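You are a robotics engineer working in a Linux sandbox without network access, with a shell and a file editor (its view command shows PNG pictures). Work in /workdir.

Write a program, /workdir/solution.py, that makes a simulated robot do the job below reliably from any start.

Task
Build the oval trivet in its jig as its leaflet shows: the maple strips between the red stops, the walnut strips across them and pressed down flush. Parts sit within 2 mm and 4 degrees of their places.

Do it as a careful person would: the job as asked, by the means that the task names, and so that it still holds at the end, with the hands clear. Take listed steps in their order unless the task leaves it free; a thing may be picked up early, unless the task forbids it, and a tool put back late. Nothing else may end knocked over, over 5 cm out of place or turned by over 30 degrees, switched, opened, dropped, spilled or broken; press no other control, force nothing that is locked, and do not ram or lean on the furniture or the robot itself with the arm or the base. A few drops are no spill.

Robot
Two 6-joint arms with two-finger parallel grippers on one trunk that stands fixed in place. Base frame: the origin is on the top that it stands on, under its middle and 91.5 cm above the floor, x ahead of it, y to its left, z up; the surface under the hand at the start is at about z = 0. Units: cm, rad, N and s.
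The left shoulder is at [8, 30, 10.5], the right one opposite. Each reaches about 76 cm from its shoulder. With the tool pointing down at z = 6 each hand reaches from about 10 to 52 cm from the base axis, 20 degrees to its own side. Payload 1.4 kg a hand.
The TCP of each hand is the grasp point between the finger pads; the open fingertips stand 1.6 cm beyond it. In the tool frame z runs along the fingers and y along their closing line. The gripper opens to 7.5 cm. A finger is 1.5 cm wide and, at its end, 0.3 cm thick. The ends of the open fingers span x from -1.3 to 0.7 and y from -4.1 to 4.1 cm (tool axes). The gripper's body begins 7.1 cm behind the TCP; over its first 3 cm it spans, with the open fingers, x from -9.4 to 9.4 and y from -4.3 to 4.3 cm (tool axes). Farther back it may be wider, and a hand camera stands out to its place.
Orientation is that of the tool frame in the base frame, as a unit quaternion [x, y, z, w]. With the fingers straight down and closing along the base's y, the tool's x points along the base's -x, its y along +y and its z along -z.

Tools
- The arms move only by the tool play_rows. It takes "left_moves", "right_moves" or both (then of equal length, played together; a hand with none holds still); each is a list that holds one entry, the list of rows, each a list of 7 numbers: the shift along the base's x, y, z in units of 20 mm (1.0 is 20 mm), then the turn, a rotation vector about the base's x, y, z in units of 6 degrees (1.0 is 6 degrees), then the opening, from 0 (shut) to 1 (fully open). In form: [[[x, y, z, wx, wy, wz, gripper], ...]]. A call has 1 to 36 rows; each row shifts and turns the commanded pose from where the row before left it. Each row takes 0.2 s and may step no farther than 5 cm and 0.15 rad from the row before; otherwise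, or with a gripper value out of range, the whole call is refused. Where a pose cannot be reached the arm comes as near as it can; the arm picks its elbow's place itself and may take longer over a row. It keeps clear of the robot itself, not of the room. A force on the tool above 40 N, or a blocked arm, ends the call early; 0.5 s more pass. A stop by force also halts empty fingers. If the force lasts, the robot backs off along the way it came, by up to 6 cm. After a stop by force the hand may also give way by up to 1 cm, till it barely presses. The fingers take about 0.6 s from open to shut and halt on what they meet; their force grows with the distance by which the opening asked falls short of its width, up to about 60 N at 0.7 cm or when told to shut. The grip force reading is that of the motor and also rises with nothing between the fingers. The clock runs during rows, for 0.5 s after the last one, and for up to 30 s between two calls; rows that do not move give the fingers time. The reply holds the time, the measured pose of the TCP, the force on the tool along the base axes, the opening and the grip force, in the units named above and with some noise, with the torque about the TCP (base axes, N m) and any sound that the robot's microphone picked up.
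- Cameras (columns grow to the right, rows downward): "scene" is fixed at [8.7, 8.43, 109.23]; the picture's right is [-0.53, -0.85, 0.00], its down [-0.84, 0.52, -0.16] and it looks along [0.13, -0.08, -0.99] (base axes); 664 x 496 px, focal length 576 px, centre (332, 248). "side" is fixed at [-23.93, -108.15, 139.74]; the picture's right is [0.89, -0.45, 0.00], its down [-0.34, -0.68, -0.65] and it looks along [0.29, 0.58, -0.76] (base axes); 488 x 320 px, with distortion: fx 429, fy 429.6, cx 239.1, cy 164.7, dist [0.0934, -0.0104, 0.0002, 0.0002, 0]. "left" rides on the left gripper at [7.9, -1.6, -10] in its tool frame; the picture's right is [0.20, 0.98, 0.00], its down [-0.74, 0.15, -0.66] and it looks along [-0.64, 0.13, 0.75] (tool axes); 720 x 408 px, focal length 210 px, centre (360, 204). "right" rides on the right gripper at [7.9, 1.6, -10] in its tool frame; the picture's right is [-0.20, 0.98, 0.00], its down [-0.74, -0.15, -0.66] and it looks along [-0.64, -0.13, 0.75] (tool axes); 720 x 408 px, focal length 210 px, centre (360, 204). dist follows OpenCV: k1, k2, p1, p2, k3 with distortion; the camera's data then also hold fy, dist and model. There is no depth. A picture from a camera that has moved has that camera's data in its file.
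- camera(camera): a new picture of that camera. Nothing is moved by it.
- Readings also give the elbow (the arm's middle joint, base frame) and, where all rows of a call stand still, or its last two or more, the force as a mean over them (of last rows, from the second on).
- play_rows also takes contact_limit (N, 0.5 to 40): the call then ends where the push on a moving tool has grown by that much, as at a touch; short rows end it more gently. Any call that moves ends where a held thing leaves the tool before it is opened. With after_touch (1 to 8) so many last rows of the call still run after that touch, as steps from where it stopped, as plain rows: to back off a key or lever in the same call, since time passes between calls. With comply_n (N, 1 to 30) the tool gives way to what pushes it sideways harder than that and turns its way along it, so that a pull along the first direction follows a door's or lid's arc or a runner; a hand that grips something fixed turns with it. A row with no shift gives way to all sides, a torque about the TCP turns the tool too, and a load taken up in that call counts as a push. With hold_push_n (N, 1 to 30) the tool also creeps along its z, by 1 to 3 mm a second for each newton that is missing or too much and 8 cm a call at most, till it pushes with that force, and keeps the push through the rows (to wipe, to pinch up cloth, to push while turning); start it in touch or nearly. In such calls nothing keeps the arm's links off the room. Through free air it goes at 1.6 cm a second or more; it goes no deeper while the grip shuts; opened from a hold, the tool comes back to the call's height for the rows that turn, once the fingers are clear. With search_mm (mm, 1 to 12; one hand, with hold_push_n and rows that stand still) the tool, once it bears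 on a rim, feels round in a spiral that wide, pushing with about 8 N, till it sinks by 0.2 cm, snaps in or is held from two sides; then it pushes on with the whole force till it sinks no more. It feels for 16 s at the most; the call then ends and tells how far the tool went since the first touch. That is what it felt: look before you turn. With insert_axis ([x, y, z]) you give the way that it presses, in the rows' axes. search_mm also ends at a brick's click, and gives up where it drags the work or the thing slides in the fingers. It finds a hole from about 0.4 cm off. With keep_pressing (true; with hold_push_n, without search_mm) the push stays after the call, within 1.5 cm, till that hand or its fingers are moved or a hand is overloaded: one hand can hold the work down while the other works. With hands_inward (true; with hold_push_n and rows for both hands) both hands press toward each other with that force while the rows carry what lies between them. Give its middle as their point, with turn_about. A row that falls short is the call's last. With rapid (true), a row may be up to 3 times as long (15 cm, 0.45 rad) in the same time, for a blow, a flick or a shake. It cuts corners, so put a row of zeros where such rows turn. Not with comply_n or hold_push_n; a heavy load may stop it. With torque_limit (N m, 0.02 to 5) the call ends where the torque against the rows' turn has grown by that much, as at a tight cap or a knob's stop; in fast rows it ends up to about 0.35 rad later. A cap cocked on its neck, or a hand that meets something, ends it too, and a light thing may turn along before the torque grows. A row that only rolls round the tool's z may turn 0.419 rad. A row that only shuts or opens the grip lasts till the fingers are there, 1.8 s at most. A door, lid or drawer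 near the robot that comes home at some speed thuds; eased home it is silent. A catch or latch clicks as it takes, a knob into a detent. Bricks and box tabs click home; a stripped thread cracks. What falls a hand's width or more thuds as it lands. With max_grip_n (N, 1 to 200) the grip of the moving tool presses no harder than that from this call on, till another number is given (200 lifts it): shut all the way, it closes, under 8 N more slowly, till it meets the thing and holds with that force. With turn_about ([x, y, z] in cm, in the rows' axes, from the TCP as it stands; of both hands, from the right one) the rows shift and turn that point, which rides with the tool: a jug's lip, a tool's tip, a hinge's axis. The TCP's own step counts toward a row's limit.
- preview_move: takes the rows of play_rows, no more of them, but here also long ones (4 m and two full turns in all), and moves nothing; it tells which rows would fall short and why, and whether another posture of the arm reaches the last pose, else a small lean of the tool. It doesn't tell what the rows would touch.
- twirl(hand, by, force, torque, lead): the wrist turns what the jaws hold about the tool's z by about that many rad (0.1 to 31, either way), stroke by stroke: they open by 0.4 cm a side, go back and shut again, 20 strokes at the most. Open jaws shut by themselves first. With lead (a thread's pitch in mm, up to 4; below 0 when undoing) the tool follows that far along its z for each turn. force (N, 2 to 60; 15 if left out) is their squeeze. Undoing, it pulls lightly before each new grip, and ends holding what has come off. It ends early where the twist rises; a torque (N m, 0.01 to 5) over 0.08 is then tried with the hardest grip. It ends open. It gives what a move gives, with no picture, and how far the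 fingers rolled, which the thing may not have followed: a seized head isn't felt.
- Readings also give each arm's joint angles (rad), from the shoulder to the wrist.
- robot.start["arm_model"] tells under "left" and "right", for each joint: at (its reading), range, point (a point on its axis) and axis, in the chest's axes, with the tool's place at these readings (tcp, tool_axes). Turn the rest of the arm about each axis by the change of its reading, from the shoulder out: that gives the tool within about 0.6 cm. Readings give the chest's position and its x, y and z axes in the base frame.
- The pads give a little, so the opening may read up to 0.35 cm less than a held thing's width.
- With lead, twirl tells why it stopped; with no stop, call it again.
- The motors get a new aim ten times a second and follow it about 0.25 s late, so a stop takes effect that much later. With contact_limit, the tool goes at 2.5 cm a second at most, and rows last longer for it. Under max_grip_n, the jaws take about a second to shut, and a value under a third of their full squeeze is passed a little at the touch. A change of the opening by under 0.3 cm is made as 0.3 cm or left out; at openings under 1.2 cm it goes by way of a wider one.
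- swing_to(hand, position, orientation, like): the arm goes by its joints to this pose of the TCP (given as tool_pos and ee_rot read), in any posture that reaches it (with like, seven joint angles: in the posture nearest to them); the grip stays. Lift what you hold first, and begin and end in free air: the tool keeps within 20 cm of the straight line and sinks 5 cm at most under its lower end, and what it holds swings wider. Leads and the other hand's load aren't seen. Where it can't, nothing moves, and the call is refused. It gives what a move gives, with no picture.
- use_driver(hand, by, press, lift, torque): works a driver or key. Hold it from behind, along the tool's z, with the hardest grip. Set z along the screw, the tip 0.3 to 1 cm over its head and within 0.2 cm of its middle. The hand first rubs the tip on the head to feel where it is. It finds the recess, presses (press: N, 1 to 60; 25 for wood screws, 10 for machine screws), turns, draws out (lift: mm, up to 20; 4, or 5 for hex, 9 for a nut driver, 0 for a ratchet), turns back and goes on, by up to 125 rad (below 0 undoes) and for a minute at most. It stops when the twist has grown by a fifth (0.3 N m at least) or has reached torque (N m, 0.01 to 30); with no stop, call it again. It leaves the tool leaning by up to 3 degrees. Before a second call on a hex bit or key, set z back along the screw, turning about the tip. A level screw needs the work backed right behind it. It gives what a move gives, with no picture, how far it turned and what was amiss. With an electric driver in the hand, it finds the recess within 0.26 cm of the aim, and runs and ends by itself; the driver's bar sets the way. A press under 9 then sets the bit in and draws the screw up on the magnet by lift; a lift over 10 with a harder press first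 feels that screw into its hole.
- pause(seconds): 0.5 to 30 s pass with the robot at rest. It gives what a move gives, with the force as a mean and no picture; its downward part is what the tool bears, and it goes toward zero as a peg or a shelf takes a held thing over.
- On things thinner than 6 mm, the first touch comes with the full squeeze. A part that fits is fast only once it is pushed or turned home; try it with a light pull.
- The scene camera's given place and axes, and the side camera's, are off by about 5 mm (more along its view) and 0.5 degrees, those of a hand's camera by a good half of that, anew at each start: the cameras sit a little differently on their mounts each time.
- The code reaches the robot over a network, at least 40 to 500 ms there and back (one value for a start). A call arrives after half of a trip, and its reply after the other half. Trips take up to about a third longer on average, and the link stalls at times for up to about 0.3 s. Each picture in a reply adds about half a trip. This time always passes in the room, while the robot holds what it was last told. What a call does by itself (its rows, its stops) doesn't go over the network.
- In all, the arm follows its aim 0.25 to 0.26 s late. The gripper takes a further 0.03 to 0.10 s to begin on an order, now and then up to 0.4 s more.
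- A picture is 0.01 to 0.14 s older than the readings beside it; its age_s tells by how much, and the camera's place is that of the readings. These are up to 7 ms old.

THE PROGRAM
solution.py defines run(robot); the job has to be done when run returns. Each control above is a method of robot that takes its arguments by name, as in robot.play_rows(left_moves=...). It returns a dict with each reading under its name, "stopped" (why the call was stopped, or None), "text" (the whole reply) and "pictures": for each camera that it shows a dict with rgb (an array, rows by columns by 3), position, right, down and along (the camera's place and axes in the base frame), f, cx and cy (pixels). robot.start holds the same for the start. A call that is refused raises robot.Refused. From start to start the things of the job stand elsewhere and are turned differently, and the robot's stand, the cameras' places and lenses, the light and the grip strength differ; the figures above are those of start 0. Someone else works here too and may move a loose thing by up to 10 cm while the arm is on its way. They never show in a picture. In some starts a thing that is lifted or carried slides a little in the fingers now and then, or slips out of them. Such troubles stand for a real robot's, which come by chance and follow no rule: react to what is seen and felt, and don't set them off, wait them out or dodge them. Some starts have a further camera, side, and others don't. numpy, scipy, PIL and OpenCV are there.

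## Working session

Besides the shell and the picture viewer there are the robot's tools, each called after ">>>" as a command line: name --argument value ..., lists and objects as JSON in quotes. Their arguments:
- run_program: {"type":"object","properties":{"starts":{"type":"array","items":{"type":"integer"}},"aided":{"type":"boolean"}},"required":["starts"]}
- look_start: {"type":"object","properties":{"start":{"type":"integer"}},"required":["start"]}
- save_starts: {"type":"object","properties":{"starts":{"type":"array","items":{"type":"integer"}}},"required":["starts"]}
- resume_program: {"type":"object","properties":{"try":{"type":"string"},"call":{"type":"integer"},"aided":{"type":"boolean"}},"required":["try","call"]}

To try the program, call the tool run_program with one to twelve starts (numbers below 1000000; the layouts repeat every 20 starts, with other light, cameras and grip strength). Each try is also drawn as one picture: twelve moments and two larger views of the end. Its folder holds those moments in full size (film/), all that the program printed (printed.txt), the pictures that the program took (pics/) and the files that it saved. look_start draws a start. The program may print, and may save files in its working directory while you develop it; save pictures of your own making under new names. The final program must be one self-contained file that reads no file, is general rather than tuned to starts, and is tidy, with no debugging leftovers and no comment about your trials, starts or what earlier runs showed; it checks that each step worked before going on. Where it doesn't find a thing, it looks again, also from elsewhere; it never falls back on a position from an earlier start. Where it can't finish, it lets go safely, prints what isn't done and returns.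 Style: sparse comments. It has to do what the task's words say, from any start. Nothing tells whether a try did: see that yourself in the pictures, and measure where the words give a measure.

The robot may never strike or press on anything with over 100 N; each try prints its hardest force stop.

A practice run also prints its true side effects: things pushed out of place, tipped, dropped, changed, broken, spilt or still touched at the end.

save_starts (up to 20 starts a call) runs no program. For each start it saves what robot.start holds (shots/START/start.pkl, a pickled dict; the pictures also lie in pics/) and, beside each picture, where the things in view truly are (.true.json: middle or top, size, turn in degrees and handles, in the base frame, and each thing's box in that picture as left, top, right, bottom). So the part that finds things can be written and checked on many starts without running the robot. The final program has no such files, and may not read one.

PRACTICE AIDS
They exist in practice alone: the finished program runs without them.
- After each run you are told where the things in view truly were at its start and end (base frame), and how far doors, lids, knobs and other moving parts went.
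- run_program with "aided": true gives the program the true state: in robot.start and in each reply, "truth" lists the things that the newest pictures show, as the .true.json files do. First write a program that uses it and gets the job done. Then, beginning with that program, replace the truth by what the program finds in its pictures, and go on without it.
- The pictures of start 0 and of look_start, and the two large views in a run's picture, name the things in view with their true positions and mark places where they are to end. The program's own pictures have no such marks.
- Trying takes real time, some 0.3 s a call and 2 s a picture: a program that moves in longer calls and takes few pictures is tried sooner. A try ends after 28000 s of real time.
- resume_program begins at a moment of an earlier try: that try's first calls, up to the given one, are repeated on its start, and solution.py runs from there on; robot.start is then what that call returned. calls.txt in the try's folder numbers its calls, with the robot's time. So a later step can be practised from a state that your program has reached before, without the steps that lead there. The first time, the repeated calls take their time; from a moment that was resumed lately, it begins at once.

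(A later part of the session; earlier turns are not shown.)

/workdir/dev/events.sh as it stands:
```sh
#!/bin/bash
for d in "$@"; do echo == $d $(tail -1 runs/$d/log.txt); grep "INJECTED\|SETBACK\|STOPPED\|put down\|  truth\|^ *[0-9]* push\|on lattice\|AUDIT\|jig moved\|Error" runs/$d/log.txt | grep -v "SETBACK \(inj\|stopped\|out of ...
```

>>> run_program --starts '[101,111,112,108,114,105,109,103,100,113]' --aided true

```text
start 101: the program ran to its end; ended at 695 s after 322 calls; force stops 0; side effects: none; picture: runs/021_start101/film.png
truly, at the start (base frame, cm): short notched maple strip middle [23.8, 21.0, 2.1], turned 0.0 degrees; medium notched maple strip middle [31.0, 29.8, 2.1], turned 0.0 degrees; long notched maple strip middle [31.0, 12.2, 2.1], turned 0.0 degrees; medium notched maple strip middle [32.0, 16.6, 2.1], turned 0.0 degrees; short notched maple strip middle [36.0, 25.4, 2.1], turned 0.0 degrees; short notched walnut strip middle [23.5, -31.0, 2.1], turned 0.0 degrees; medium notched walnut strip middle [29.0, -22.2, 2.1], turned 0.0 degrees; long notched walnut strip middle [31.1, -45.0, 0.6], turned 178.0 degrees; long notched walnut strip middle [32.5, -26.6, 2.1], turned 0.0 degrees; medium notched walnut strip middle [34.0, -35.4, 2.1], turned 0.0 degrees; short notched walnut strip middle [38.0, -31.0, 2.1], turned 0.0 degrees; trivet leaflet middle [58.1, -25.0, 13.3], turned -90.0 degrees; featherboard leaflet middle [58.1, 19.0, 13.3], turned -90.0 degrees; grey kit board middle [31.0, -5.0, 0.6], turned -90.0 degrees; trivet jig middle [27.5, -5.0, 2.2], turned -90.0 degrees; ear defenders middle [53.0, -56.6, 4.1], turned -90.0 degrees
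truly, at the end (base frame, cm): short notched maple strip middle [34.3, -5.0, 3.5], turned -90.0 degrees; medium notched maple strip middle [24.1, -5.0, 3.5], turned -90.0 degrees; long notched maple strip middle [27.5, -5.0, 3.5], turned -90.0 degrees; medium notched maple strip middle [30.9, -5.0, 3.5], turned -90.0 degrees; short notched maple strip middle [20.7, -5.0, 3.5], turned -90.0 degrees; short notched walnut strip middle [27.5, 3.5, 3.5], turned 0.0 degrees; medium notched walnut strip middle [27.5, 0.1, 3.5], turned 0.0 degrees; long notched walnut strip middle [27.5, -6.7, 3.5], turned 180.0 degrees; long notched walnut strip middle [27.5, -3.3, 3.5], turned 0.0 degrees; medium notched walnut strip middle [27.5, -10.1, 3.5], turned 0.0 degrees; short notched walnut strip middle [27.5, -13.5, 3.5], turned 0.0 degrees; trivet jig middle [27.5, -5.0, 2.2], turned -90.0 degrees; grey kit board middle [31.0, -5.0, 0.6], turned -90.0 degrees; trivet leaflet middle [58.1, -25.0, 13.3], turned -90.0 degrees; featherboard leaflet middle [58.1, 19.0, 13.3], turned -90.0 degrees; ear defenders middle [53.0, -56.6, 4.1], turned -90.0 degrees
truly, parts that move: fixings box latch turns from 0 (shut) to 100 (open) degrees: 0 at the start, 0 to 0 on the way, 0 at the end
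Looking again: the strip has moved

start 111: the program ran to its end; ended at 630 s after 285 calls; force stops 0; side effects: none; picture: runs/021_start111/film.png
truly, at the start (base frame, cm): short notched maple strip middle [23.8, 21.0, 2.1], turned 0.0 degrees; medium notched maple strip middle [31.0, 29.8, 2.1], turned 0.0 degrees; long notched maple strip middle [31.0, 12.2, 2.1], turned 0.0 degrees; medium notched maple strip middle [32.0, 16.6, 2.1], turned 0.0 degrees; short notched maple strip middle [36.0, 25.4, 2.1], turned 0.0 degrees; short notched walnut strip middle [23.5, -31.0, 2.1], turned 0.0 degrees; medium notched walnut strip middle [29.0, -22.2, 2.1], turned 0.0 degrees; long notched walnut strip middle [31.5, -44.4, 1.9], turned -29.0 degrees; long notched walnut strip middle [32.5, -26.6, 2.1], turned 0.0 degrees; medium notched walnut strip middle [34.0, -35.4, 2.1], turned 0.0 degrees; short notched walnut strip middle [38.0, -31.0, 2.1], turned 0.0 degrees; trivet leaflet middle [58.4, -27.0, 13.3], turned -91.0 degrees; featherboard leaflet middle [58.1, 19.0, 13.3], turned -90.0 degrees; grey kit board middle [31.0, -5.0, 0.6], turned -90.0 degrees; trivet jig middle [27.5, -5.0, 2.2], turned -90.0 degrees; ear defenders middle [53.0, -56.6, 4.1], turned -90.0 degrees
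truly, at the end (base frame, cm): short notched maple strip middle [34.3, -5.0, 3.5], turned -90.0 degrees; medium notched maple strip middle [24.1, -5.0, 3.5], turned -90.0 degrees; long notched maple strip middle [27.5, -5.0, 3.5], turned -90.0 degrees; medium notched maple strip middle [30.9, -5.0, 3.5], turned -90.0 degrees; short notched maple strip middle [20.7, -5.0, 3.5], turned -90.0 degrees; short notched walnut strip middle [27.5, 3.5, 3.5], turned 0.0 degrees; medium notched walnut strip middle [27.5, 0.1, 3.5], turned 0.0 degrees; long notched walnut strip middle [27.5, -6.7, 3.5], turned 0.0 degrees; long notched walnut strip middle [27.5, -3.3, 3.5], turned 0.0 degrees; medium notched walnut strip middle [27.5, -10.1, 3.5], turned 0.0 degrees; short notched walnut strip middle [27.5, -13.5, 3.5], turned 0.0 degrees; trivet jig middle [27.5, -5.0, 2.2], turned -90.0 degrees; grey kit board middle [31.0, -5.0, 0.6], turned -90.0 degrees; trivet leaflet middle [58.4, -27.0, 13.3], turned -91.0 degrees; featherboard leaflet middle [58.1, 19.0, 13.3], turned -90.0 degrees; ear defenders middle [53.0, -56.6, 4.1], turned -90.0 degrees

start 112: the program ran to its end; ended at 772 s after 330 calls; force stops 0; side effects: none; picture: runs/021_start112/film.png
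truly, at the start (base frame, cm): short notched maple strip middle [28.8, 26.0, 2.1], turned 0.0 degrees; medium notched maple strip middle [36.0, 34.8, 2.1], turned 0.0 degrees; long notched maple strip middle [36.0, 17.2, 2.1], turned 0.0 degrees; medium notched maple strip middle [37.0, 21.6, 2.1], turned 0.0 degrees; short notched maple strip middle [41.0, 30.4, 2.1], turned 0.0 degrees; short notched walnut strip middle [28.5, -26.0, 2.1], turned 0.0 degrees; medium notched walnut strip middle [34.0, -17.2, 2.1], turned 0.0 degrees; long notched walnut strip middle [34.4, -39.9, 0.6], turned 178.0 degrees; long notched walnut strip middle [37.5, -21.6, 2.1], turned 0.0 degrees; medium notched walnut strip middle [39.0, -30.4, 2.1], turned 0.0 degrees; short notched walnut strip middle [43.0, -26.0, 2.1], turned 0.0 degrees; featherboard leaflet middle [63.1, 24.0, 13.3], turned -90.0 degrees; trivet leaflet middle [63.0, -20.9, 13.3], turned -90.0 degrees; ear defenders middle [58.0, -51.6, 4.1], turned -90.0 degrees; grey kit board middle [36.0, 0.0, 0.6], turned -90.0 degrees; trivet jig middle [32.5, 0.0, 2.2], turned -90.0 degrees
truly, at the end (base frame, cm): short notched maple strip middle [39.3, 0.0, 3.5], turned -90.0 degrees; medium notched maple strip middle [29.1, 0.0, 3.5], turned -90.0 degrees; long notched maple strip middle [32.5, 0.0, 3.5], turned -90.0 degrees; medium notched maple strip middle [35.9, 0.0, 3.5], turned -90.0 degrees; short notched maple strip middle [25.7, 0.0, 3.5], turned -90.0 degrees; short notched walnut strip middle [32.5, 8.5, 3.5], turned 0.0 degrees; medium notched walnut strip middle [32.5, 5.1, 3.5], turned 0.0 degrees; long notched walnut strip middle [32.5, -1.7, 3.5], turned -180.0 degrees; long notched walnut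 strip middle [32.5, 1.7, 3.5], turned 0.0 degrees; medium notched walnut strip middle [32.5, -5.1, 3.5], turned 0.0 degrees; short notched walnut strip middle [32.5, -8.5, 3.5], turned 0.0 degrees; trivet jig middle [32.5, 0.0, 2.2], turned -90.0 degrees; featherboard leaflet middle [63.1, 24.0, 13.3], turned -90.0 degrees; grey kit board middle [36.0, 0.0, 0.6], turned -90.0 degrees; trivet leaflet middle [63.0, -20.9, 13.3], turned -90.0 degrees; ear defenders middle [58.0, -51.6, 4.1], turned -90.0 degrees

start 108: the program ran to its end; ended at 573 s after 291 calls; force stops 0; side effects: none; picture: runs/021_start108/film.png
truly, at the start (base frame, cm): short notched maple strip middle [23.8, 21.0, 2.1], turned 0.0 degrees; medium notched maple strip middle [31.0, 29.8, 2.1], turned 0.0 degrees; long notched maple strip middle [31.0, 12.2, 2.1], turned 0.0 degrees; medium notched maple strip middle [32.0, 16.6, 2.1], turned 0.0 degrees; short notched maple strip middle [36.0, 25.4, 2.1], turned 0.0 degrees; short notched walnut strip middle [23.5, -31.0, 2.1], turned 0.0 degrees; medium notched walnut strip middle [29.0, -22.2, 2.1], turned 0.0 degrees; long notched walnut strip middle [29.6, -42.0, 2.1], turned -167.0 degrees; long notched walnut strip middle [32.5, -26.6, 2.1], turned 0.0 degrees; medium notched walnut strip middle [34.0, -35.4, 2.1], turned 0.0 degrees; short notched walnut strip middle [38.0, -31.0, 2.1], turned 0.0 degrees; trivet leaflet middle [58.1, -25.0, 13.3], turned -90.0 degrees; featherboard leaflet middle [58.1, 19.0, 13.3], turned -90.0 degrees; grey kit board middle [31.0, -5.0, 0.6], turned -90.0 degrees; trivet jig middle [27.5, -5.0, 2.2], turned -90.0 degrees; ear defenders middle [53.0, -56.6, 4.1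], turned -90.0 degrees
truly, at the end (base frame, cm): short notched maple strip middle [34.3, -5.0, 3.5], turned -90.0 degrees; medium notched maple strip middle [24.1, -5.0, 3.5], turned -90.0 degrees; long notched maple strip middle [27.5, -5.0, 3.5], turned -90.0 degrees; medium notched maple strip middle [30.9, -5.0, 3.5], turned -90.0 degrees; short notched maple strip middle [20.7, -5.0, 3.5], turned -90.0 degrees; short notched walnut strip middle [27.5, 3.5, 3.5], turned 0.0 degrees; medium notched walnut strip middle [27.5, 0.1, 3.5], turned 0.0 degrees; long notched walnut strip middle [27.5, -6.7, 3.5], turned 180.0 degrees; long notched walnut strip middle [27.5, -3.3, 3.5], turned 0.0 degrees; medium notched walnut strip middle [27.5, -10.1, 3.5], turned 0.0 degrees; short notched walnut strip middle [27.5, -13.5, 3.5], turned 0.0 degrees; trivet jig middle [27.5, -5.0, 2.2], turned -90.0 degrees; trivet leaflet middle [58.1, -25.0, 13.3], turned -90.0 degrees; grey kit board middle [31.0, -5.0, 0.6], turned -90.0 degrees; featherboard leaflet middle [58.1, 19.0, 13.3], turned -90.0 degrees; ear defenders middle [53.0, -56.6, 4.1], turned -90.0 degrees

start 114: the program ran to its end; ended at 671 s after 335 calls; force stops 0; side effects: none; picture: runs/021_start114/film.png
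truly, at the start (base frame, cm): short notched maple strip middle [28.8, 21.0, 2.1], turned 0.0 degrees; medium notched maple strip middle [36.0, 29.8, 2.1], turned 0.0 degrees; long notched maple strip middle [36.0, 12.2, 2.1], turned 0.0 degrees; medium notched maple strip middle [37.0, 16.6, 2.1], turned 0.0 degrees; short notched maple strip middle [41.0, 25.4, 2.1], turned 0.0 degrees; short notched walnut strip middle [28.5, -31.0, 2.1], turned 0.0 degrees; medium notched walnut strip middle [34.0, -22.2, 2.1], turned 0.0 degrees; long notched walnut strip middle [36.0, -39.8, 2.1], turned 0.0 degrees; long notched walnut strip middle [37.5, -26.6, 2.1], turned 0.0 degrees; medium notched walnut strip middle [39.0, -35.4, 2.1], turned 0.0 degrees; short notched walnut strip middle [43.0, -31.0, 2.1], turned 0.0 degrees; trivet leaflet middle [63.1, -25.0, 13.3], turned -90.0 degrees; featherboard leaflet middle [63.1, 19.0, 13.3], turned -90.0 degrees; grey kit board middle [36.0, -5.0, 0.6], turned -90.0 degrees; trivet jig middle [32.5, -5.0, 2.2], turned -90.0 degrees; ear defenders middle [58.0, -56.6, 4.1], turned -90.0 degrees
truly, at the end (base frame, cm): short notched maple strip middle [39.3, -5.0, 3.5], turned -90.0 degrees; medium notched maple strip middle [29.1, -5.0, 3.5], turned -90.0 degrees; long notched maple strip middle [32.5, -5.0, 3.5], turned -90.0 degrees; medium notched maple strip middle [35.9, -5.0, 3.5], turned -90.0 degrees; short notched maple strip middle [25.7, -5.0, 3.5], turned -90.0 degrees; short notched walnut strip middle [32.5, 3.5, 3.5], turned 0.0 degrees; medium notched walnut strip middle [32.5, 0.1, 3.5], turned 0.0 degrees; long notched walnut strip middle [32.5, -6.7, 3.5], turned 0.0 degrees; long notched walnut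 strip middle [32.5, -3.3, 3.5], turned 0.0 degrees; medium notched walnut strip middle [32.5, -10.1, 3.5], turned 0.0 degrees; short notched walnut strip middle [32.5, -13.5, 3.5], turned 0.0 degrees; trivet jig middle [32.5, -5.0, 2.2], turned -90.0 degrees; grey kit board middle [36.0, -5.0, 0.6], turned -90.0 degrees; trivet leaflet middle [63.1, -25.0, 13.3], turned -90.0 degrees; featherboard leaflet middle [63.1, 19.0, 13.3], turned -90.0 degrees; ear defenders middle [58.0, -56.6, 4.1], turned -90.0 degrees

start 105: the program ran to its end; ended at 647 s after 301 calls; force stops 0; side effects: none; picture: runs/021_start105/film.png
truly, at the start (base frame, cm): short notched maple strip middle [28.8, 31.0, 2.1], turned 0.0 degrees; medium notched maple strip middle [33.0, 41.2, 2.1], turned 7.0 degrees; long notched maple strip middle [36.0, 22.2, 2.1], turned 0.0 degrees; medium notched maple strip middle [37.0, 26.6, 2.1], turned 0.0 degrees; short notched maple strip middle [41.0, 35.4, 2.1], turned 0.0 degrees; short notched walnut strip middle [28.5, -21.0, 2.1], turned 0.0 degrees; medium notched walnut strip middle [34.0, -12.2, 2.1], turned 0.0 degrees; long notched walnut strip middle [36.0, -29.8, 2.1], turned 0.0 degrees; long notched walnut strip middle [35.7, -16.0, 2.1], turned 176.0 degrees; medium notched walnut strip middle [39.0, -25.4, 2.1], turned 0.0 degrees; short notched walnut strip middle [43.0, -21.0, 2.1], turned 0.0 degrees; featherboard leaflet middle [63.1, 29.0, 13.3], turned -90.0 degrees; ear defenders middle [58.0, -46.6, 4.1], turned -90.0 degrees; trivet leaflet middle [63.1, -15.0, 13.3], turned -90.0 degrees; grey kit board middle [36.0, 5.0, 0.6], turned -90.0 degrees; trivet jig middle [32.5, 5.0, 2.2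], turned -90.0 degrees
truly, at the end (base frame, cm): short notched maple strip middle [39.3, 5.0, 3.5], turned -90.0 degrees; medium notched maple strip middle [29.1, 5.0, 3.5], turned -90.0 degrees; long notched maple strip middle [32.5, 5.0, 3.5], turned -90.0 degrees; medium notched maple strip middle [35.9, 5.0, 3.5], turned -90.0 degrees; short notched maple strip middle [25.7, 5.0, 3.5], turned -90.0 degrees; short notched walnut strip middle [32.5, 13.5, 3.5], turned 0.0 degrees; medium notched walnut strip middle [32.5, 10.1, 3.5], turned 0.0 degrees; long notched walnut strip middle [32.5, 3.3, 3.5], turned 0.0 degrees; long notched walnut strip middle [32.5, 6.7, 3.5], turned -180.0 degrees; medium notched walnut strip middle [32.5, -0.1, 3.5], turned 0.0 degrees; short notched walnut strip middle [32.5, -3.5, 3.5], turned 0.0 degrees; trivet jig middle [32.5, 5.0, 2.2], turned -90.0 degrees; grey kit board middle [36.0, 5.0, 0.6], turned -90.0 degrees; steel bench weight middle [32.0, -59.1, 10.1], turned -90.0 degrees; dowel box lid middle [32.0, -59.1, 6.8], turned -96.0 degrees; ear defenders middle [58.0, -46.6, 4.1], turned -90.0 degrees

start 109: the program ran to its end; ended at 634 s after 279 calls; force stops 0; side effects: none; picture: runs/021_start109/film.png
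truly, at the start (base frame, cm): short notched maple strip middle [23.8, 21.0, 2.1], turned 0.0 degrees; medium notched maple strip middle [31.0, 29.8, 2.1], turned 0.0 degrees; long notched maple strip middle [31.0, 12.2, 2.1], turned 0.0 degrees; medium notched maple strip middle [33.1, 16.7, 2.1], turned -9.0 degrees; short notched maple strip middle [36.0, 25.4, 2.1], turned 0.0 degrees; short notched walnut strip middle [23.5, -31.0, 2.1], turned 0.0 degrees; medium notched walnut strip middle [29.0, -22.2, 2.1], turned 0.0 degrees; long notched walnut strip middle [31.0, -39.8, 2.1], turned 0.0 degrees; long notched walnut strip middle [32.5, -26.6, 2.1], turned 0.0 degrees; medium notched walnut strip middle [34.0, -35.4, 2.1], turned 0.0 degrees; short notched walnut strip middle [38.0, -31.0, 2.1], turned 0.0 degrees; trivet leaflet middle [58.1, -26.8, 13.3], turned -89.0 degrees; featherboard leaflet middle [58.1, 19.0, 13.3], turned -90.0 degrees; grey kit board middle [31.0, -5.0, 0.6], turned -90.0 degrees; trivet jig middle [27.5, -5.0, 2.2], turned -90.0 degrees; ear defenders middle [53.0, -56.6, 4.1], turned -90.0 degrees
truly, at the end (base frame, cm): short notched maple strip middle [34.3, -5.0, 3.5], turned -90.0 degrees; medium notched maple strip middle [24.1, -5.0, 3.5], turned -90.0 degrees; long notched maple strip middle [27.5, -5.0, 3.5], turned -90.0 degrees; medium notched maple strip middle [30.9, -5.0, 3.5], turned -90.0 degrees; short notched maple strip middle [20.7, -5.0, 3.5], turned -90.0 degrees; short notched walnut strip middle [27.5, 3.5, 3.5], turned 0.0 degrees; medium notched walnut strip middle [27.5, 0.1, 3.5], turned 0.0 degrees; long notched walnut strip middle [27.5, -6.7, 3.5], turned 0.0 degrees; long notched walnut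 strip middle [27.5, -3.3, 3.5], turned 0.0 degrees; medium notched walnut strip middle [27.5, -10.1, 3.5], turned 0.0 degrees; short notched walnut strip middle [27.5, -13.5, 3.5], turned 0.0 degrees; trivet leaflet middle [58.1, -26.8, 13.3], turned -89.0 degrees; trivet jig middle [27.5, -5.0, 2.2], turned -90.0 degrees; grey kit board middle [31.0, -5.0, 0.6], turned -90.0 degrees; featherboard leaflet middle [58.1, 19.0, 13.3], turned -90.0 degrees; ear defenders middle [53.0, -56.6, 4.1], turned -90.0 degrees

start 103: the program ran to its end; ended at 589 s after 287 calls; force stops 0; side effects: none; picture: runs/021_start103/film.png
truly, at the start (base frame, cm): short notched maple strip middle [23.8, 21.0, 2.1], turned 0.0 degrees; medium notched maple strip middle [31.0, 29.8, 2.1], turned 0.0 degrees; long notched maple strip middle [31.0, 12.2, 2.1], turned 0.0 degrees; medium notched maple strip middle [32.0, 16.6, 2.1], turned 0.0 degrees; short notched maple strip middle [36.0, 25.4, 2.1], turned 0.0 degrees; short notched walnut strip middle [23.5, -31.0, 2.1], turned 0.0 degrees; medium notched walnut strip middle [29.0, -22.2, 2.1], turned 0.0 degrees; long notched walnut strip middle [31.0, -39.8, 2.1], turned 0.0 degrees; long notched walnut strip middle [32.5, -26.6, 2.1], turned 0.0 degrees; medium notched walnut strip middle [32.0, -34.0, 2.1], turned -179.0 degrees; short notched walnut strip middle [38.0, -31.0, 2.1], turned 0.0 degrees; trivet leaflet middle [58.2, -25.3, 13.3], turned -91.0 degrees; featherboard leaflet middle [58.1, 19.0, 13.3], turned -90.0 degrees; grey kit board middle [31.0, -5.0, 0.6], turned -90.0 degrees; trivet jig middle [27.5, -5.0, 2.2], turned -90.0 degrees; ear defenders middle [53.0, -56.6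, 4.1], turned -90.0 degrees
truly, at the end (base frame, cm): short notched maple strip middle [34.3, -5.0, 3.5], turned -90.0 degrees; medium notched maple strip middle [24.1, -5.0, 3.5], turned -90.0 degrees; long notched maple strip middle [27.5, -5.0, 3.5], turned -90.0 degrees; medium notched maple strip middle [30.9, -5.0, 3.5], turned -90.0 degrees; short notched maple strip middle [20.7, -5.0, 3.5], turned -90.0 degrees; short notched walnut strip middle [27.5, 3.5, 3.5], turned 0.0 degrees; medium notched walnut strip middle [27.5, 0.1, 3.5], turned 0.0 degrees; long notched walnut strip middle [27.5, -6.7, 3.5], turned 0.0 degrees; long notched walnut strip middle [27.5, -3.3, 3.5], turned 0.0 degrees; medium notched walnut strip middle [27.5, -10.1, 3.5], turned -180.0 degrees; short notched walnut strip middle [27.5, -13.5, 3.5], turned 0.0 degrees; trivet jig middle [27.5, -5.0, 2.2], turned -90.0 degrees; grey kit board middle [31.0, -5.0, 0.6], turned -90.0 degrees; trivet leaflet middle [58.2, -25.3, 13.3], turned -91.0 degrees; featherboard leaflet middle [58.1, 19.0, 13.3], turned -90.0 degrees; ear defenders middle [53.0, -56.6, 4.1], turned -90.0 degrees

start 100: the program ran to its end; ended at 621 s after 295 calls; force stops 0; side effects: none; picture: runs/021_start100/film.png
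truly, at the start (base frame, cm): short notched maple strip middle [23.8, 21.0, 2.1], turned 0.0 degrees; medium notched maple strip middle [31.7, 31.7, 2.1], turned 168.0 degrees; long notched maple strip middle [31.0, 12.2, 2.1], turned 0.0 degrees; medium notched maple strip middle [32.0, 16.6, 2.1], turned 0.0 degrees; short notched maple strip middle [36.0, 25.4, 2.1], turned 0.0 degrees; short notched walnut strip middle [23.5, -31.0, 2.1], turned 0.0 degrees; medium notched walnut strip middle [29.0, -22.2, 2.1], turned 0.0 degrees; long notched walnut strip middle [31.0, -39.8, 2.1], turned 0.0 degrees; long notched walnut strip middle [32.5, -26.6, 2.1], turned 0.0 degrees; medium notched walnut strip middle [34.0, -35.4, 2.1], turned 0.0 degrees; short notched walnut strip middle [38.0, -31.0, 2.1], turned 0.0 degrees; trivet leaflet middle [58.1, -25.0, 13.3], turned -90.0 degrees; featherboard leaflet middle [58.1, 19.0, 13.3], turned -90.0 degrees; grey kit board middle [31.0, -5.0, 0.6], turned -90.0 degrees; trivet jig middle [27.5, -5.0, 2.2], turned -90.0 degrees; ear defenders middle [53.0, -56.6, 4.1], turned -90.0 degrees
truly, at the end (base frame, cm): short notched maple strip middle [34.3, -5.0, 3.5], turned -90.0 degrees; medium notched maple strip middle [24.1, -5.0, 3.5], turned 90.0 degrees; long notched maple strip middle [27.5, -5.0, 3.5], turned -90.0 degrees; medium notched maple strip middle [30.9, -5.0, 3.5], turned -90.0 degrees; short notched maple strip middle [20.7, -5.0, 3.5], turned -90.0 degrees; short notched walnut strip middle [27.5, 3.5, 3.5], turned 0.0 degrees; medium notched walnut strip middle [27.5, 0.1, 3.5], turned 0.0 degrees; long notched walnut strip middle [27.5, -6.7, 3.5], turned 0.0 degrees; long notched walnut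 strip middle [27.5, -3.3, 3.5], turned 0.0 degrees; medium notched walnut strip middle [27.5, -10.1, 3.5], turned 0.0 degrees; short notched walnut strip middle [27.5, -13.5, 3.5], turned 0.0 degrees; trivet jig middle [27.5, -5.0, 2.2], turned -90.0 degrees; grey kit board middle [31.0, -5.0, 0.6], turned -90.0 degrees; trivet leaflet middle [58.1, -25.0, 13.3], turned -90.0 degrees; featherboard leaflet middle [58.1, 19.0, 13.3], turned -90.0 degrees; ear defenders middle [53.0, -56.6, 4.1], turned -90.0 degrees

start 113: the program ran to its end; ended at 1010 s after 490 calls; force stops 0; side effects: none; picture: runs/021_start113/film.png
truly, at the start (base frame, cm): short notched maple strip middle [27.4, 25.5, 2.1], turned 0.0 degrees; medium notched maple strip middle [36.0, 34.8, 2.1], turned 0.0 degrees; long notched maple strip middle [36.0, 17.2, 2.1], turned 0.0 degrees; medium notched maple strip middle [37.0, 21.6, 2.1], turned 0.0 degrees; short notched maple strip middle [41.0, 30.4, 2.1], turned 0.0 degrees; short notched walnut strip middle [28.5, -26.0, 2.1], turned 0.0 degrees; medium notched walnut strip middle [34.0, -17.2, 2.1], turned 0.0 degrees; long notched walnut strip middle [36.0, -34.8, 2.1], turned 0.0 degrees; long notched walnut strip middle [37.5, -21.6, 2.1], turned 0.0 degrees; medium notched walnut strip middle [39.0, -30.4, 2.1], turned 0.0 degrees; short notched walnut strip middle [43.0, -26.0, 2.1], turned 0.0 degrees; featherboard leaflet middle [63.1, 24.0, 13.3], turned -90.0 degrees; trivet leaflet middle [63.4, -20.2, 13.3], turned -92.0 degrees; ear defenders middle [58.0, -51.6, 4.1], turned -90.0 degrees; grey kit board middle [36.0, 0.0, 0.6], turned -90.0 degrees; trivet jig middle [32.5, 0.0, 2.2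], turned -90.0 degrees
truly, at the end (base frame, cm): short notched maple strip middle [39.3, 0.0, 3.5], turned -90.0 degrees; medium notched maple strip middle [29.1, 0.1, 3.5], turned -90.0 degrees; long notched maple strip middle [32.5, 0.0, 3.5], turned -90.0 degrees; medium notched maple strip middle [35.9, 0.0, 3.5], turned -90.0 degrees; short notched maple strip middle [25.7, 0.1, 3.5], turned -90.0 degrees; short notched walnut strip middle [32.5, 8.5, 3.5], turned 180.0 degrees; medium notched walnut strip middle [32.5, 5.1, 3.5], turned 0.0 degrees; long notched walnut strip middle [32.5, -1.7, 3.5], turned 0.0 degrees; long notched walnut strip middle [32.5, 1.7, 3.5], turned 0.0 degrees; medium notched walnut strip middle [32.5, -5.1, 3.5], turned 0.0 degrees; short notched walnut strip middle [32.5, -8.4, 3.5], turned 0.0 degrees; trivet jig middle [32.5, 0.0, 2.2], turned -90.0 degrees; grey kit board middle [36.0, 0.0, 0.6], turned -90.0 degrees; featherboard leaflet middle [63.1, 24.0, 13.3], turned -90.0 degrees; trivet leaflet middle [63.4, -20.2, 13.3], turned -92.0 degrees; steel bench weight middle [32.0, -64.1, 10.1], turned -90.0 degrees
Looking again: the fingers can't get down beside the strip
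Looking again: the strip has moved
Looking again: the fingers can't get down beside the strip
Looking again: the fingers can't get down beside the strip
```

```bash
cd /workdir && dev/events.sh 021_start113 021_start101 021_start114 021_start112 021_start105; grep -n "SETBACK" runs/021_start113/log.txt
```

```text
== 021_start113 490 cpu 158
276 SETBACK the fingers can't get down beside the strip
294 SETBACK the strip has moved
317 SETBACK the fingers can't get down beside the strip
357 SETBACK the fingers can't get down beside the strip
386 put down at [ 33.6 -17.3   2.3] 0
418 put down at [ 31.5 -20.2   2.1] 135
== 021_start101 322 cpu 80
 95 SETBACK the strip has moved
184 put down at [43.5 -7.2  2.1] 90
== 021_start114 335 cpu 107
== 021_start112 330 cpu 80
188 put down at [45.5 -0.1  2.1] 90
== 021_start105 301 cpu 106
361:276 SETBACK the fingers can't get down beside the strip
379:294 SETBACK the strip has moved
400:317 SETBACK the fingers can't get down beside the strip
437:357 SETBACK the fingers can't get down beside the strip
```

```bash
cd /workdir && awk '$1>=258 && $1<=440' runs/021_start113/log.txt | grep -v "slid?\|hover miss\|pitches" | cut -c1-210
```

```text
260 STEP (5, 10.6, 2.5)
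262     look r [-0.05 -0.02 -0.07 | -0.1 0.1 0.3] sd 0.29 0.68 10:0.27/107 board:0.80/267 jig:0.69/1436 fingers:0.87/111
262   rolls 1 0:0.42/96/z3.4=0.00 0:0.42/96/z3.4=-0.00 1:0.27/137/z4.5=-0.27 1:0.29/134/z4.5=-0.28 2:0.18/124/z4.5=-0.31 0:0.23/136/z4.7=-0.35 0:0.23/136/z4.7=-0.35
265     look l [-0.05 0.17 0.10 | -0.0 -0.1 0.1] sd 0.24 0.63 10:0.24/99 board:0.73/209 jig:0.65/1276 fingers:0.79/109
265   rolls 2 0:0.68/205/z4.1=0.00 0:0.68/205/z4.1=-0.00 0.5:0.65/204/z4.1=-0.03 0.5:0.65/204/z4.1=-0.03 0:0.37/195/z3.5=-0.35 0:0.36/194/z3.5=-0.36 0:0.36/197/z3.5=-0.36
265   sits? [0.05 0.35 0.36 0.53 0.6 ] 0.24 TRUE [0.  0.3 0.6] yaw 0.0 tilt 38
265   sits? [0.05 0.35 0.36 0.53 0.6 ] 0.24 TRUE [0.  0.3 0.6] yaw 0.0 tilt 38
265 take right [-2.03 0.00 0.03 | 0.0 -20.0 0.0] [1.   0.15]
268     look r [0.07 -0.13 -0.09 | -0.2 0.1 -0.3] sd 0.56 0.65 10:0.45/107 board:0.53/127 jig:0.68/1032 fingers:0.80/118
268   take error 2.2 [0.22 0.10 0.14 | 0.1 0.2 0.3] 0.45
270     look r [-0.03 -0.01 -0.05 | -0.1 0.0 0.0] sd 0.19 0.64 10:0.43/111 board:0.54/129 jig:0.68/992 fingers:0.78/118
270   take error 2.2 [0.15 0.21 0.13 | 0.3 0.3 0.5] 0.43
272     look r [-0.12 0.08 -0.01 | -0.0 0.0 0.2] sd 0.19 0.64 10:0.37/104 board:0.49/105 jig:0.69/1029 fingers:0.82/118
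272   take error 2.2 [0.09 0.13 0.10 | 0.1 0.0 0.2] 0.37
274     look r [0.10 -0.06 -0.03 | -0.1 0.0 -0.1] sd 0.19 0.65 10:0.43/116 board:0.49/108 jig:0.69/1025 fingers:0.81/118
274   take error 2.2 [0.07 0.02 0.07 | 0.0 0.2 0.2] 0.43
276     look r [0.07 -0.01 0.24 | 0.3 -0.1 -0.1] sd 0.23 0.64 10:0.47/109 board:0.43/117 jig:0.68/887 fingers:0.76/118
276   take error 0 [0.06 0.60 0.95 | 1.1 0.2 1.0] 0.47
276 SETBACK the fingers can't get down beside the strip
283 survey kit [33.49 -1.15] 0 10.6:[-0.1  8.5  5.3]@-0 10.6:[ 10.4 -26.1   2.1]@-0
286     look r [-0.12 0.02 -0.00 | -0.0 -0.0 0.2] sd 0.25 0.69 10:0.34/75 10:0.70/127 board:0.51/235 jig:0.73/1470 fingers:0.88/111
286   sits? [ 0.07  0.03 -0.02 -0.03 -0.08] 0.87 TRUE [0. 0. 0.] yaw 0.0 tilt 0
286   sits? [ 0.05  0.03  0.04 -0.06 -0.14] 0.79 TRUE [ 0.  0. -0.] yaw 0.0 tilt 0
286   sits? [ 0.04  0.02 -0.04 -0.03 -0.06] 0.81 TRUE [-0.  0.  0.] yaw 0.0 tilt 0
286   sits? [ 0.01  0.01 -0.04  0.08  0.08] 0.69 TRUE [ 0.  0. -0.] yaw 0.0 tilt 0
286 STEP (5, 10.6, 2.5)
288     look r [0.11 -0.13 0.03 | -0.0 -0.0 -0.2] sd 0.26 0.65 10:0.18/135 board:0.78/266 jig:0.68/1313 fingers:0.85/111
288   rolls 1 0:0.47/91/z3.4=0.00 0:0.44/71/z3.2=-0.04 3:0.33/129/z4.4=-0.19 3:0.33/129/z4.4=-0.19 1:0.26/128/z4.7=-0.30 0:0.23/126/z4.3=-0.31 0:0.23/118/z4.7=-0.31
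291     look l [-0.03 -0.01 0.01 | -0.0 -0.0 -0.0] sd 0.14 0.63 10:0.19/92 board:0.69/207 jig:0.65/1291 fingers:0.79/109
291   rolls 2 0:0.60/210/z4.1=0.00 0:0.60/210/z4.1=-0.00 0.5:0.58/203/z4.1=-0.00 0.5:0.58/203/z4.1=-0.00 1:0.42/228/z3.9=-0.22 0:0.32/182/z3.3=-0.34 0:0.29/181/z3.4=-0.36
291   sits? [0.06 0.42 0.44 0.54 0.74] 0.19 TRUE [0.1 0.5 0.6] yaw 0.0 tilt 45
291   sits? [0.06 0.42 0.44 0.54 0.74] 0.19 TRUE [0.1 0.5 0.6] yaw 0.0 tilt 45
291 take right [-2.03 0.00 0.03 | 0.0 -20.0 0.0] [1.   0.15]
294     look r [0.03 0.01 -0.06 | -0.1 0.0 -0.1] sd 0.30 0.65 10:0.34/115 board:0.47/125 jig:0.71/979 fingers:0.77/118
294 SETBACK the strip has moved
304 survey kit [33.5  -1.09] 0 10.6:[-0.1  8.5  5.3]@-0 10.6:[ 10.4 -26.2   2.1]@-0
307     look r [-0.08 0.10 -0.07 | 0.1 0.1 0.3] sd 0.24 0.7 10:0.32/79 10:0.77/79 board:0.62/244 jig:0.73/1549 fingers:0.87/111
307   sits? [ 0.02  0.02  0.   -0.06 -0.05] 0.87 TRUE [ 0.  0. -0.] yaw 0.0 tilt 0
307   sits? [ 0.05  0.05 -0.01 -0.07 -0.05] 0.82 TRUE [ 0. -0. -0.] yaw 0.0 tilt 0
307   sits? [-0.    0.02 -0.05 -0.03 -0.05] 0.82 TRUE [ 0.  0. -0.] yaw 0.0 tilt 0
307   sits? [ 0.04  0.01  0.03 -0.03 -0.04] 0.73 TRUE [-0. -0. -0.] yaw 0.0 tilt 0
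307 STEP (5, 10.6, 2.5)
309     look r [0.14 -0.09 0.01 | 0.1 -0.0 -0.3] sd 0.32 0.64 10:0.18/144 board:0.75/269 jig:0.67/1283 fingers:0.72/111
309   rolls 1 0:0.36/101/z3.4=0.00 0:0.36/101/z3.4=-0.00 3:0.41/140/z4.3=-0.01 3:0.29/133/z4.1=-0.16 0:0.34/129/z4.6=-0.27 1:0.20/120/z4.2=-0.30 1:0.26/130/z4.4=-0.35
312     look l [-0.03 -0.01 -0.03 | -0.0 0.0 0.0] sd 0.15 0.62 10:0.21/93 board:0.70/208 jig:0.63/1315 fingers:0.76/109
312   rolls 2 0:0.66/213/z4.0=0.00 0:0.66/213/z4.0=-0.00 0.5:0.59/202/z4.1=-0.07 0.5:0.59/202/z4.1=-0.07 1:0.36/194/z3.9=-0.32 1:0.36/194/z3.9=-0.32 0:0.30/189/z3.4=-0.37
312   sits? [0.06 0.42 0.42 0.5  0.59] 0.21 TRUE [0.1 0.5 0.6] yaw 0.0 tilt 45
312   sits? [0.06 0.42 0.42 0.5  0.59] 0.21 TRUE [0.1 0.5 0.6] yaw 0.0 tilt 45
312 take right [-2.03 0.00 0.03 | 0.0 -20.0 0.0] [1.   0.15]
315     look r [-0.01 0.03 -0.01 | -0.0 0.1 -0.1] sd 0.34 0.65 10:0.51/107 board:0.49/135 jig:0.69/967 fingers:0.75/118
315   take error 2.2 [0.35 0.04 0.06 | 0.2 0.3 0.2] 0.51
317     look r [0.04 -0.00 0.36 | 0.4 -0.2 -0.1] sd 0.23 0.62 10:0.24/115 board:0.50/137 jig:0.70/793 fingers:0.68/118
317   take error 0 [0.29 0.69 0.92 | 1.0 0.7 0.0] 0.24
317 SETBACK the fingers can't get down beside the strip
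320 fingers left [np.float64(0.72), np.float64(0.72), np.float64(0.73), np.float64(0.73), np.float64(0.72), np.float64(0.73), np.float64(0.71)] [0.11 0.07 -0.06 | 0.0 0.0 -0.0] True
320     look l [0.95 -0.13 -0.32 | 1.1 1.9 3.6] sd 2.39 10:0.43/142 board:0.60/230 jig:0.70/1365 fingers:0.81/110
322     look l [0.69 -0.49 -0.03 | -0.5 -0.5 -0.2] sd 0.78 0.7 10:0.56/81 board:0.47/147 jig:0.74/1144 fingers:0.94/110
324     look l [0.02 0.06 -0.05 | 0.0 -0.5 0.1] sd 0.49 0.73 10:0.37/102 10:0.78/117 board:0.64/234 jig:0.76/1478 fingers:0.86/110
326     look l [-0.03 -0.27 -0.02 | -0.4 0.1 0.0] sd 0.35 0.69 board:0.59/151 jig:0.74/348 fingers:0.82/110
328     look l [-0.03 -0.09 0.12 | -0.0 -0.0 -0.1] sd 0.43 0.68 10:0.33/89 board:0.44/170 jig:0.74/894 fingers:0.88/110
330     look l [0.06 -0.16 0.04 | -0.1 -0.1 -0.1] sd 0.38 0.8 board:0.80/167 fingers:0.90/110
333 fingers right [np.float64(0.85), np.float64(0.84), np.float64(0.84), np.float64(0.84), np.float64(0.84), np.float64(0.84), np.float64(0.84)] [0.10 0.31 -0.06 | -0.0 -0.0 -0.0] True
333     look r [0.54 -0.47 0.39 | 3.3 -0.3 -2.3] sd 2.36 10:0.83/143 board:0.68/232 jig:0.72/1402 fingers:0.89/109
335     look r [0.57 -0.15 0.00 | 0.1 -0.3 0.4] sd 0.77 0.71 board:0.42/153 jig:0.74/1185 fingers:0.89/109
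337     look r [0.03 -0.04 0.01 | 0.1 0.1 -0.0] sd 0.48 0.71 10:0.36/69 board:0.58/310 jig:0.75/1494 fingers:0.84/109
339     look r [-0.04 0.04 -0.07 | -0.0 0.2 -0.0] sd 0.35 0.64 10:0.88/65 board:0.43/154 jig:0.69/315 fingers:0.71/109
341     look r [-0.02 0.02 -0.03 | -0.0 0.2 -0.0] sd 0.38 0.65 10:0.85/106 board:0.28/175 jig:0.71/831 fingers:0.90/109
343     look r [-0.03 -0.04 0.01 | -0.0 0.0 -0.1] sd 0.40 0.89 board:0.90/169 fingers:0.86/109
343 survey kit [33.51 -1.06] 0 10.6:[ 10.3 -26.    2.1]@-2 10.6:[-0.1  7.9  5.3]@4
345     look r [0.04 -0.04 -0.05 | 0.1 0.1 0.0] sd 0.26 0.72 10:0.73/70 10:0.30/80 board:0.72/242 jig:0.74/1544 fingers:0.86/109
345   sits? [ 0.03  0.04  0.02 -0.11 -0.05] 0.87 TRUE [-0.  0.  0.] yaw 0.0 tilt 0
345   sits? [ 0.02  0.02  0.01 -0.05  0.  ] 0.83 TRUE [ 0. -0. -0.] yaw 0.0 tilt 0
345   sits? [ 0.06  0.02 -0.05 -0.01 -0.04] 0.79 TRUE [0. 0. 0.] yaw 0.0 tilt 0
345   sits? [ 0.05 -0.01  0.03  0.01 -0.04] 0.66 TRUE [0. 0. 0.] yaw 0.0 tilt 0
345 STEP (5, 10.6, 2.5)
347     look r [0.03 -0.05 -0.04 | -0.0 0.1 0.0] sd 0.35 0.68 10:0.28/143 board:0.78/277 jig:0.70/1318 fingers:0.90/109
347   rolls 1 0:0.24/103/z3.9=0.00 0:0.23/104/z3.8=-0.03 1:0.35/109/z4.3=-0.04 3:0.30/139/z4.5=-0.14 1:0.31/119/z4.5=-0.20 0:0.22/128/z4.3=-0.24 3:0.29/141/z4.6=-0.25
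350     look l [0.09 0.10 0.05 | 0.0 -0.2 0.1] sd 0.32 0.63 10:0.16/100 board:0.70/210 jig:0.65/1272 fingers:0.84/110
350   rolls 2 1:0.47/179/z4.0=0.00 1:0.47/179/z4.0=-0.00 0.5:0.48/169/z4.1=-0.03 0.5:0.47/171/z4.1=-0.05 1:0.34/194/z4.1=-0.21 2:0.31/161/z3.9=-0.22 2:0.31/168/z3.9=-0.22
350   sits? [0.   0.59 0.58 0.51 0.56] 0.16 TRUE [0.1 0.5 0.5] yaw 0.0 tilt 59
350   sits? [0.   0.59 0.58 0.51 0.56] 0.16 TRUE [0.1 0.5 0.5] yaw 0.0 tilt 59
351 take left [1.48 0.00 -0.15 | 0.0 0.0 0.0] [0.15 1.  ]
353     look l [0.01 -0.04 0.04 | 0.3 -0.1 -0.0] sd 0.45 0.74 10:0.77/83 10:0.57/116 board:0.63/100 jig:0.76/1548 fingers:0.69/107
353   take error 2.2 [0.08 0.19 0.12 | 0.5 0.4 0.1] 0.57
355     look l [0.04 0.05 -0.01 | 0.0 -0.0 0.1] sd 0.15 0.74 10:0.75/86 10:0.56/114 board:0.58/101 jig:0.77/1516 fingers:0.65/107
355   take error 2.2 [0.14 0.03 0.07 | 0.2 0.0 0.1] 0.56
357     look l [0.08 0.05 0.14 | -0.1 -0.2 0.1] sd 0.19 0.74 10:0.76/101 10:0.47/117 board:0.64/94 jig:0.76/1576 fingers:0.52/108
357   take error 0 [0.07 0.21 0.55 | 0.7 0.1 0.6] 0.47
357 SETBACK the fingers can't get down beside the strip
364 survey kit [33.52 -1.05] 0 10.6:[-0.1  8.4  5.3]@-0 10.6:[ 10.4 -26.2   2.1]@-0
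367     look r [-0.19 0.08 0.11 | 0.1 0.2 0.3] sd 0.33 0.7 10:0.14/91 board:0.66/429 jig:0.75/1523 fingers:0.85/109
367   sits? [ 0.03  0.03  0.06 -0.01 -0.07] 0.86 TRUE [0. 0. 0.] yaw 0.0 tilt 0
367   sits? [ 0.04  0.06  0.02 -0.09 -0.03] 0.84 TRUE [ 0. -0.  0.] yaw 0.0 tilt 0
367   sits? [ 0.03 -0.   -0.02  0.01 -0.02] 0.81 TRUE [0. 0. 0.] yaw 0.0 tilt 0
367   sits? [ 0.03 -0.01  0.01 -0.01 -0.  ] 0.75 TRUE [-0.  0.  0.] yaw 0.0 tilt 0
367 STEP (5, 10.6, 2.5)
370     look l [0.03 0.00 0.03 | 0.1 -0.1 -0.1] sd 0.24 0.64 10:0.13/126 board:0.65/210 jig:0.69/1210 fingers:0.84/110
370   rolls 1 1:0.67/88/z4.4=0.00 1:0.65/89/z4.4=-0.03 0:0.23/91/z3.4=-0.41 0:0.20/94/z3.7=-0.46 0:0.31/133/z5.0=-0.51 0:0.31/133/z5.0=-0.51 0:0.22/104/z4.0=-0.54
373     look r [-0.04 0.09 -0.01 | -0.0 0.1 0.1] sd 0.43 0.67 10:0.46/134 board:0.79/263 jig:0.67/1322 fingers:0.86/109
373   rolls 2 0.5:0.49/202/z4.0=0.00 0.5:0.49/202/z4.0=-0.00 1:0.48/203/z3.9=-0.02 1:0.48/203/z3.9=-0.02 1:0.46/202/z3.9=-0.06 1:0.44/200/z3.9=-0.06 1:0.44/200/z3.9=-0.06
373   sits? [0.03 0.44 0.4  0.43 0.49] 0.46 TRUE [0.  0.4 0.5] yaw 0.0 tilt 59
373   sits? [0.03 0.44 0.4  0.43 0.49] 0.46 TRUE [0.  0.4 0.5] yaw 0.0 tilt 59
373 take right [1.37 0.00 -0.42 | 0.0 -20.0 0.0] [1.   0.15]
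375     look r [-0.31 0.10 0.00 | 0.1 -0.0 0.2] sd 0.57 0.72 10:0.59/171 board:0.19/94 jig:0.77/1648 fingers:0.77/117
375   take error 2.2 [0.42 0.11 0.27 | 0.2 0.6 0.8] 0.59
377     look r [-0.01 -0.03 -0.09 | -0.1 0.1 0.0] sd 0.20 0.74 10:0.63/181 board:0.50/97 jig:0.77/1570 fingers:0.77/117
377   take error 2.2 [0.05 0.19 0.29 | 0.2 0.3 0.0] 0.63
379     look r [0.04 -0.01 0.02 | 0.0 -0.0 -0.0] sd 0.20 0.74 10:0.64/179 board:0.43/95 jig:0.77/1567 fingers:0.78/117
379   take error 2.2 [0.12 0.13 0.01 | 0.4 0.0 0.5] 0.64
381     look r [0.11 -0.10 -0.04 | -0.0 0.0 -0.2] sd 0.20 0.75 10:0.68/181 board:0.53/96 jig:0.77/1580 fingers:0.79/117
381   take error 2.2 [0.00 0.18 0.10 | 0.0 0.1 0.6] 0.68
383     look r [0.01 -0.02 0.06 | -0.1 -0.0 -0.0] sd 0.24 0.76 10:0.69/193 board:0.82/102 jig:0.77/1275 fingers:0.68/110
383   take error 0 [0.03 0.01 0.29 | 0.1 0.2 0.2] 0.69
385     look r [-0.05 -0.00 0.00 | -0.0 0.0 0.1] sd 0.20 0.75 10:0.65/195 board:0.69/100 jig:0.78/1251 fingers:0.67/107
385   take error 0 [0.02 0.05 0.02 | 0.3 0.1 0.0] 0.65
386   width 2.02 lag [0.00 0.01 0.14 | 0.2 -0.3 -0.1]
386 put down at [ 33.6 -17.3   2.3] 0
388     look r [-0.10 -0.05 -0.01 | -0.0 0.1 0.0] sd 0.37 0.78 10:0.89/87 H10:0.28/219 board:0.61/150 jig:0.79/1539 fingers:0.52/113 hold [-0.07 0.00 0.01 | -0.0 -0.0 0.0]
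390     look r [0.02 -0.01 0.02 | 0.0 -0.1 0.0] sd 0.25 0.78 10:0.83/81 H10:0.23/218 board:0.71/136 jig:0.78/1581 fingers:0.57/111 hold [0.00 -0.01 0.00 | -0.0 -0.0 -0.0]
394 STEP (5, 10.6, 2.5)
396     look r [-0.05 -0.19 0.02 | 0.0 0.0 -0.1] sd 0.41 0.67 10:0.88/74 10:0.37/82 board:0.60/217 jig:0.70/797 fingers:0.82/109
396   rolls 1 1:0.96/149/z1.8=0.00 3:0.51/145/z1.8=-0.87 2:0.37/146/z2.1=-0.92 0:0.28/138/z2.1=-1.10
398     look r [0.07 0.06 0.06 | -0.2 -0.0 0.0] sd 0.51 0.76 10:0.91/67 10:0.91/142 board:0.72/271 jig:0.73/608 fingers:0.92/109
398   rolls 2 1:0.89/289/z1.8=0.00 1:0.89/289/z1.8=-0.00 1:0.89/289/z1.8=-0.00 1:0.89/289/z1.8=-0.00 3:0.53/289/z1.8=-0.71 3:0.53/289/z1.8=-0.71 3:0.53/289/z1.8=-0.72
398   sits? [-2.000e-02 -2.499e+01 -2.495e+01 -1.720e+00 -1.720e+00] 0.91 TRUE [ 0.  -3.4  0. ] yaw 0.0 tilt 0
398   sits? [-2.000e-02 -2.499e+01 -2.495e+01 -1.720e+00 -1.720e+00] 0.91 TRUE [ 0.  -3.4  0. ] yaw 0.0 tilt 0
399 take right [-1.92 0.00 -0.15 | 0.0 0.0 0.0] [1. 1.]
401     look r [0.10 -0.09 -0.04 | -0.0 -0.2 0.0] sd 0.27 0.77 10:0.91/116 board:0.52/121 jig:0.78/1763 fingers:0.72/109
401   take error 2.2 [0.09 0.26 0.14 | 0.3 0.2 0.6] 0.91
403     look r [0.05 -0.02 0.02 | -0.0 -0.1 -0.1] sd 0.18 0.78 10:0.89/130 board:0.50/84 jig:0.79/1550 fingers:0.56/110
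403   take error 0 [0.03 0.03 0.02 | 0.2 0.2 0.3] 0.89
404   width 1.69 lag [0.01 -0.07 0.07 | 0.1 -0.1 -0.2]
408     look l [-0.22 -0.01 0.01 | -0.3 0.4 0.1] sd 0.40 0.67 10:0.67/134 other hand:0.16/114 board:0.56/87 jig:0.71/275 fingers:0.86/110
408   offered [np.float64(0.69), np.float64(0.68), np.float64(0.66)] 0.66 [0.63 0.01 -0.59 | -3.3 -0.2 -1.9]
408 take left [5.31 -0.00 -0.22 | 31.3 -0.0 177.3] [1. 1.]
410     look l [-0.12 -0.04 -0.01 | -0.2 0.2 -0.2] sd 0.27 0.63 10:0.74/71 other hand:0.07/149 board:0.44/98 jig:0.65/775 fingers:0.61/86
410   take error 2.2 [0.01 0.37 0.23 | 1.4 0.3 1.5] 0.74
412     look l [0.08 0.04 -0.04 | -0.0 0.0 0.2] sd 0.18 0.64 10:0.63/78 other hand:0.12/109 board:0.45/105 jig:0.66/866 fingers:0.72/84
412   take error 0 [0.05 0.03 0.20 | 0.2 0.3 0.5] 0.63
414     look l [-0.03 -0.04 0.04 | -0.0 -0.1 -0.2] sd 0.14 0.62 10:0.51/91 other hand:0.08/117 board:0.51/105 jig:0.64/873 fingers:0.65/84
414   take error 0 [0.03 0.09 0.09 | 0.9 0.7 0.1] 0.51
415   width 1.12 lag [0.00 -0.02 -0.01 | 0.0 -0.0 -0.3]
418 put down at [ 31.5 -20.2   2.1] 135
420     look l [0.20 0.11 -0.28 | 0.5 0.3 -0.1] sd 0.59 0.71 H10:0.46/36 board:0.64/496 jig:0.74/1357 fingers:0.46/116 hold [-0.01 0.01 -0.01 | 0.0 -0.0 0.0]
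422     look l [-0.01 0.00 -0.06 | 0.1 0.1 -0.0] sd 0.36 0.74 H10:0.61/42 board:0.61/492 jig:0.78/1321 fingers:0.43/110 hold [-0.00 -0.00 -0.00 | -0.0 -0.0 -0.0]
426 STEP (5, 10.6, 2.5)
429     look r [0.10 -0.11 0.04 | -0.0 0.0 -0.2] sd 0.27 0.78 10:0.75/137 board:0.79/156 jig:0.78/1677 fingers:0.87/109
429   rolls 1 0:0.76/138/z2.1=0.00 2:0.54/146/z2.1=-0.43 1:0.22/143/z1.8=-0.73 3:0.26/148/z1.8=-0.76
429   sits? [ -2.02 -24.13 -31.59  -1.4   -1.4 ] 0.75 TRUE [ 0.  -3.4 -0. ] yaw 0.0 tilt 0
429   sits? [ -2.02 -24.13 -31.59  -1.4   -1.4 ] 0.75 TRUE [ 0.  -3.4 -0. ] yaw 0.0 tilt 0
429 take right [2.23 -0.00 0.03 | 31.3 -0.0 177.3] [1. 1.]
431     look r [0.08 -0.04 0.02 | 0.3 -0.1 -0.1] sd 0.38 0.74 10:0.69/104 board:0.62/250 jig:0.79/722 fingers:0.74/107
431   take error 2.2 [0.26 0.17 0.08 | 0.1 0.2 0.2] 0.69
433     look r [0.01 -0.00 -0.02 | 0.0 -0.0 -0.0] sd 0.22 0.8 10:0.65/114 board:0.79/251 jig:0.82/768 fingers:0.73/107
433   take error 0 [0.04 0.07 0.02 | 0.0 0.3 0.3] 0.65
434   width 1.12 lag [0.03 -0.03 0.11 | 0.1 0.1 -0.1]
436     look r [0.10 -0.01 0.03 | 0.1 0.0 -0.1] sd 0.54 0.76 H10:0.42/65 board:0.80/164 jig:0.75/1843 fingers:0.52/110 hold [-0.02 0.01 0.01 | 0.0 0.0 0.0]
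438     look r [-0.01 -0.03 -0.02 | -0.1 0.0 -0.0] sd 0.23 0.76 H10:0.45/73 board:0.71/203 jig:0.77/1813 fingers:0.52/109 hold [-0.00 0.01 0.00 | 0.0 -0.0 0.0]
440     look r [-0.18 0.10 0.01 | 0.0 0.0 0.3] sd 0.20 0.75 H10:0.48/72 board:0.69/216 jig:0.76/1825 fingers:0.54/109 hold [0.00 0.00 0.00 | -0.0 0.0 -0.0]
```

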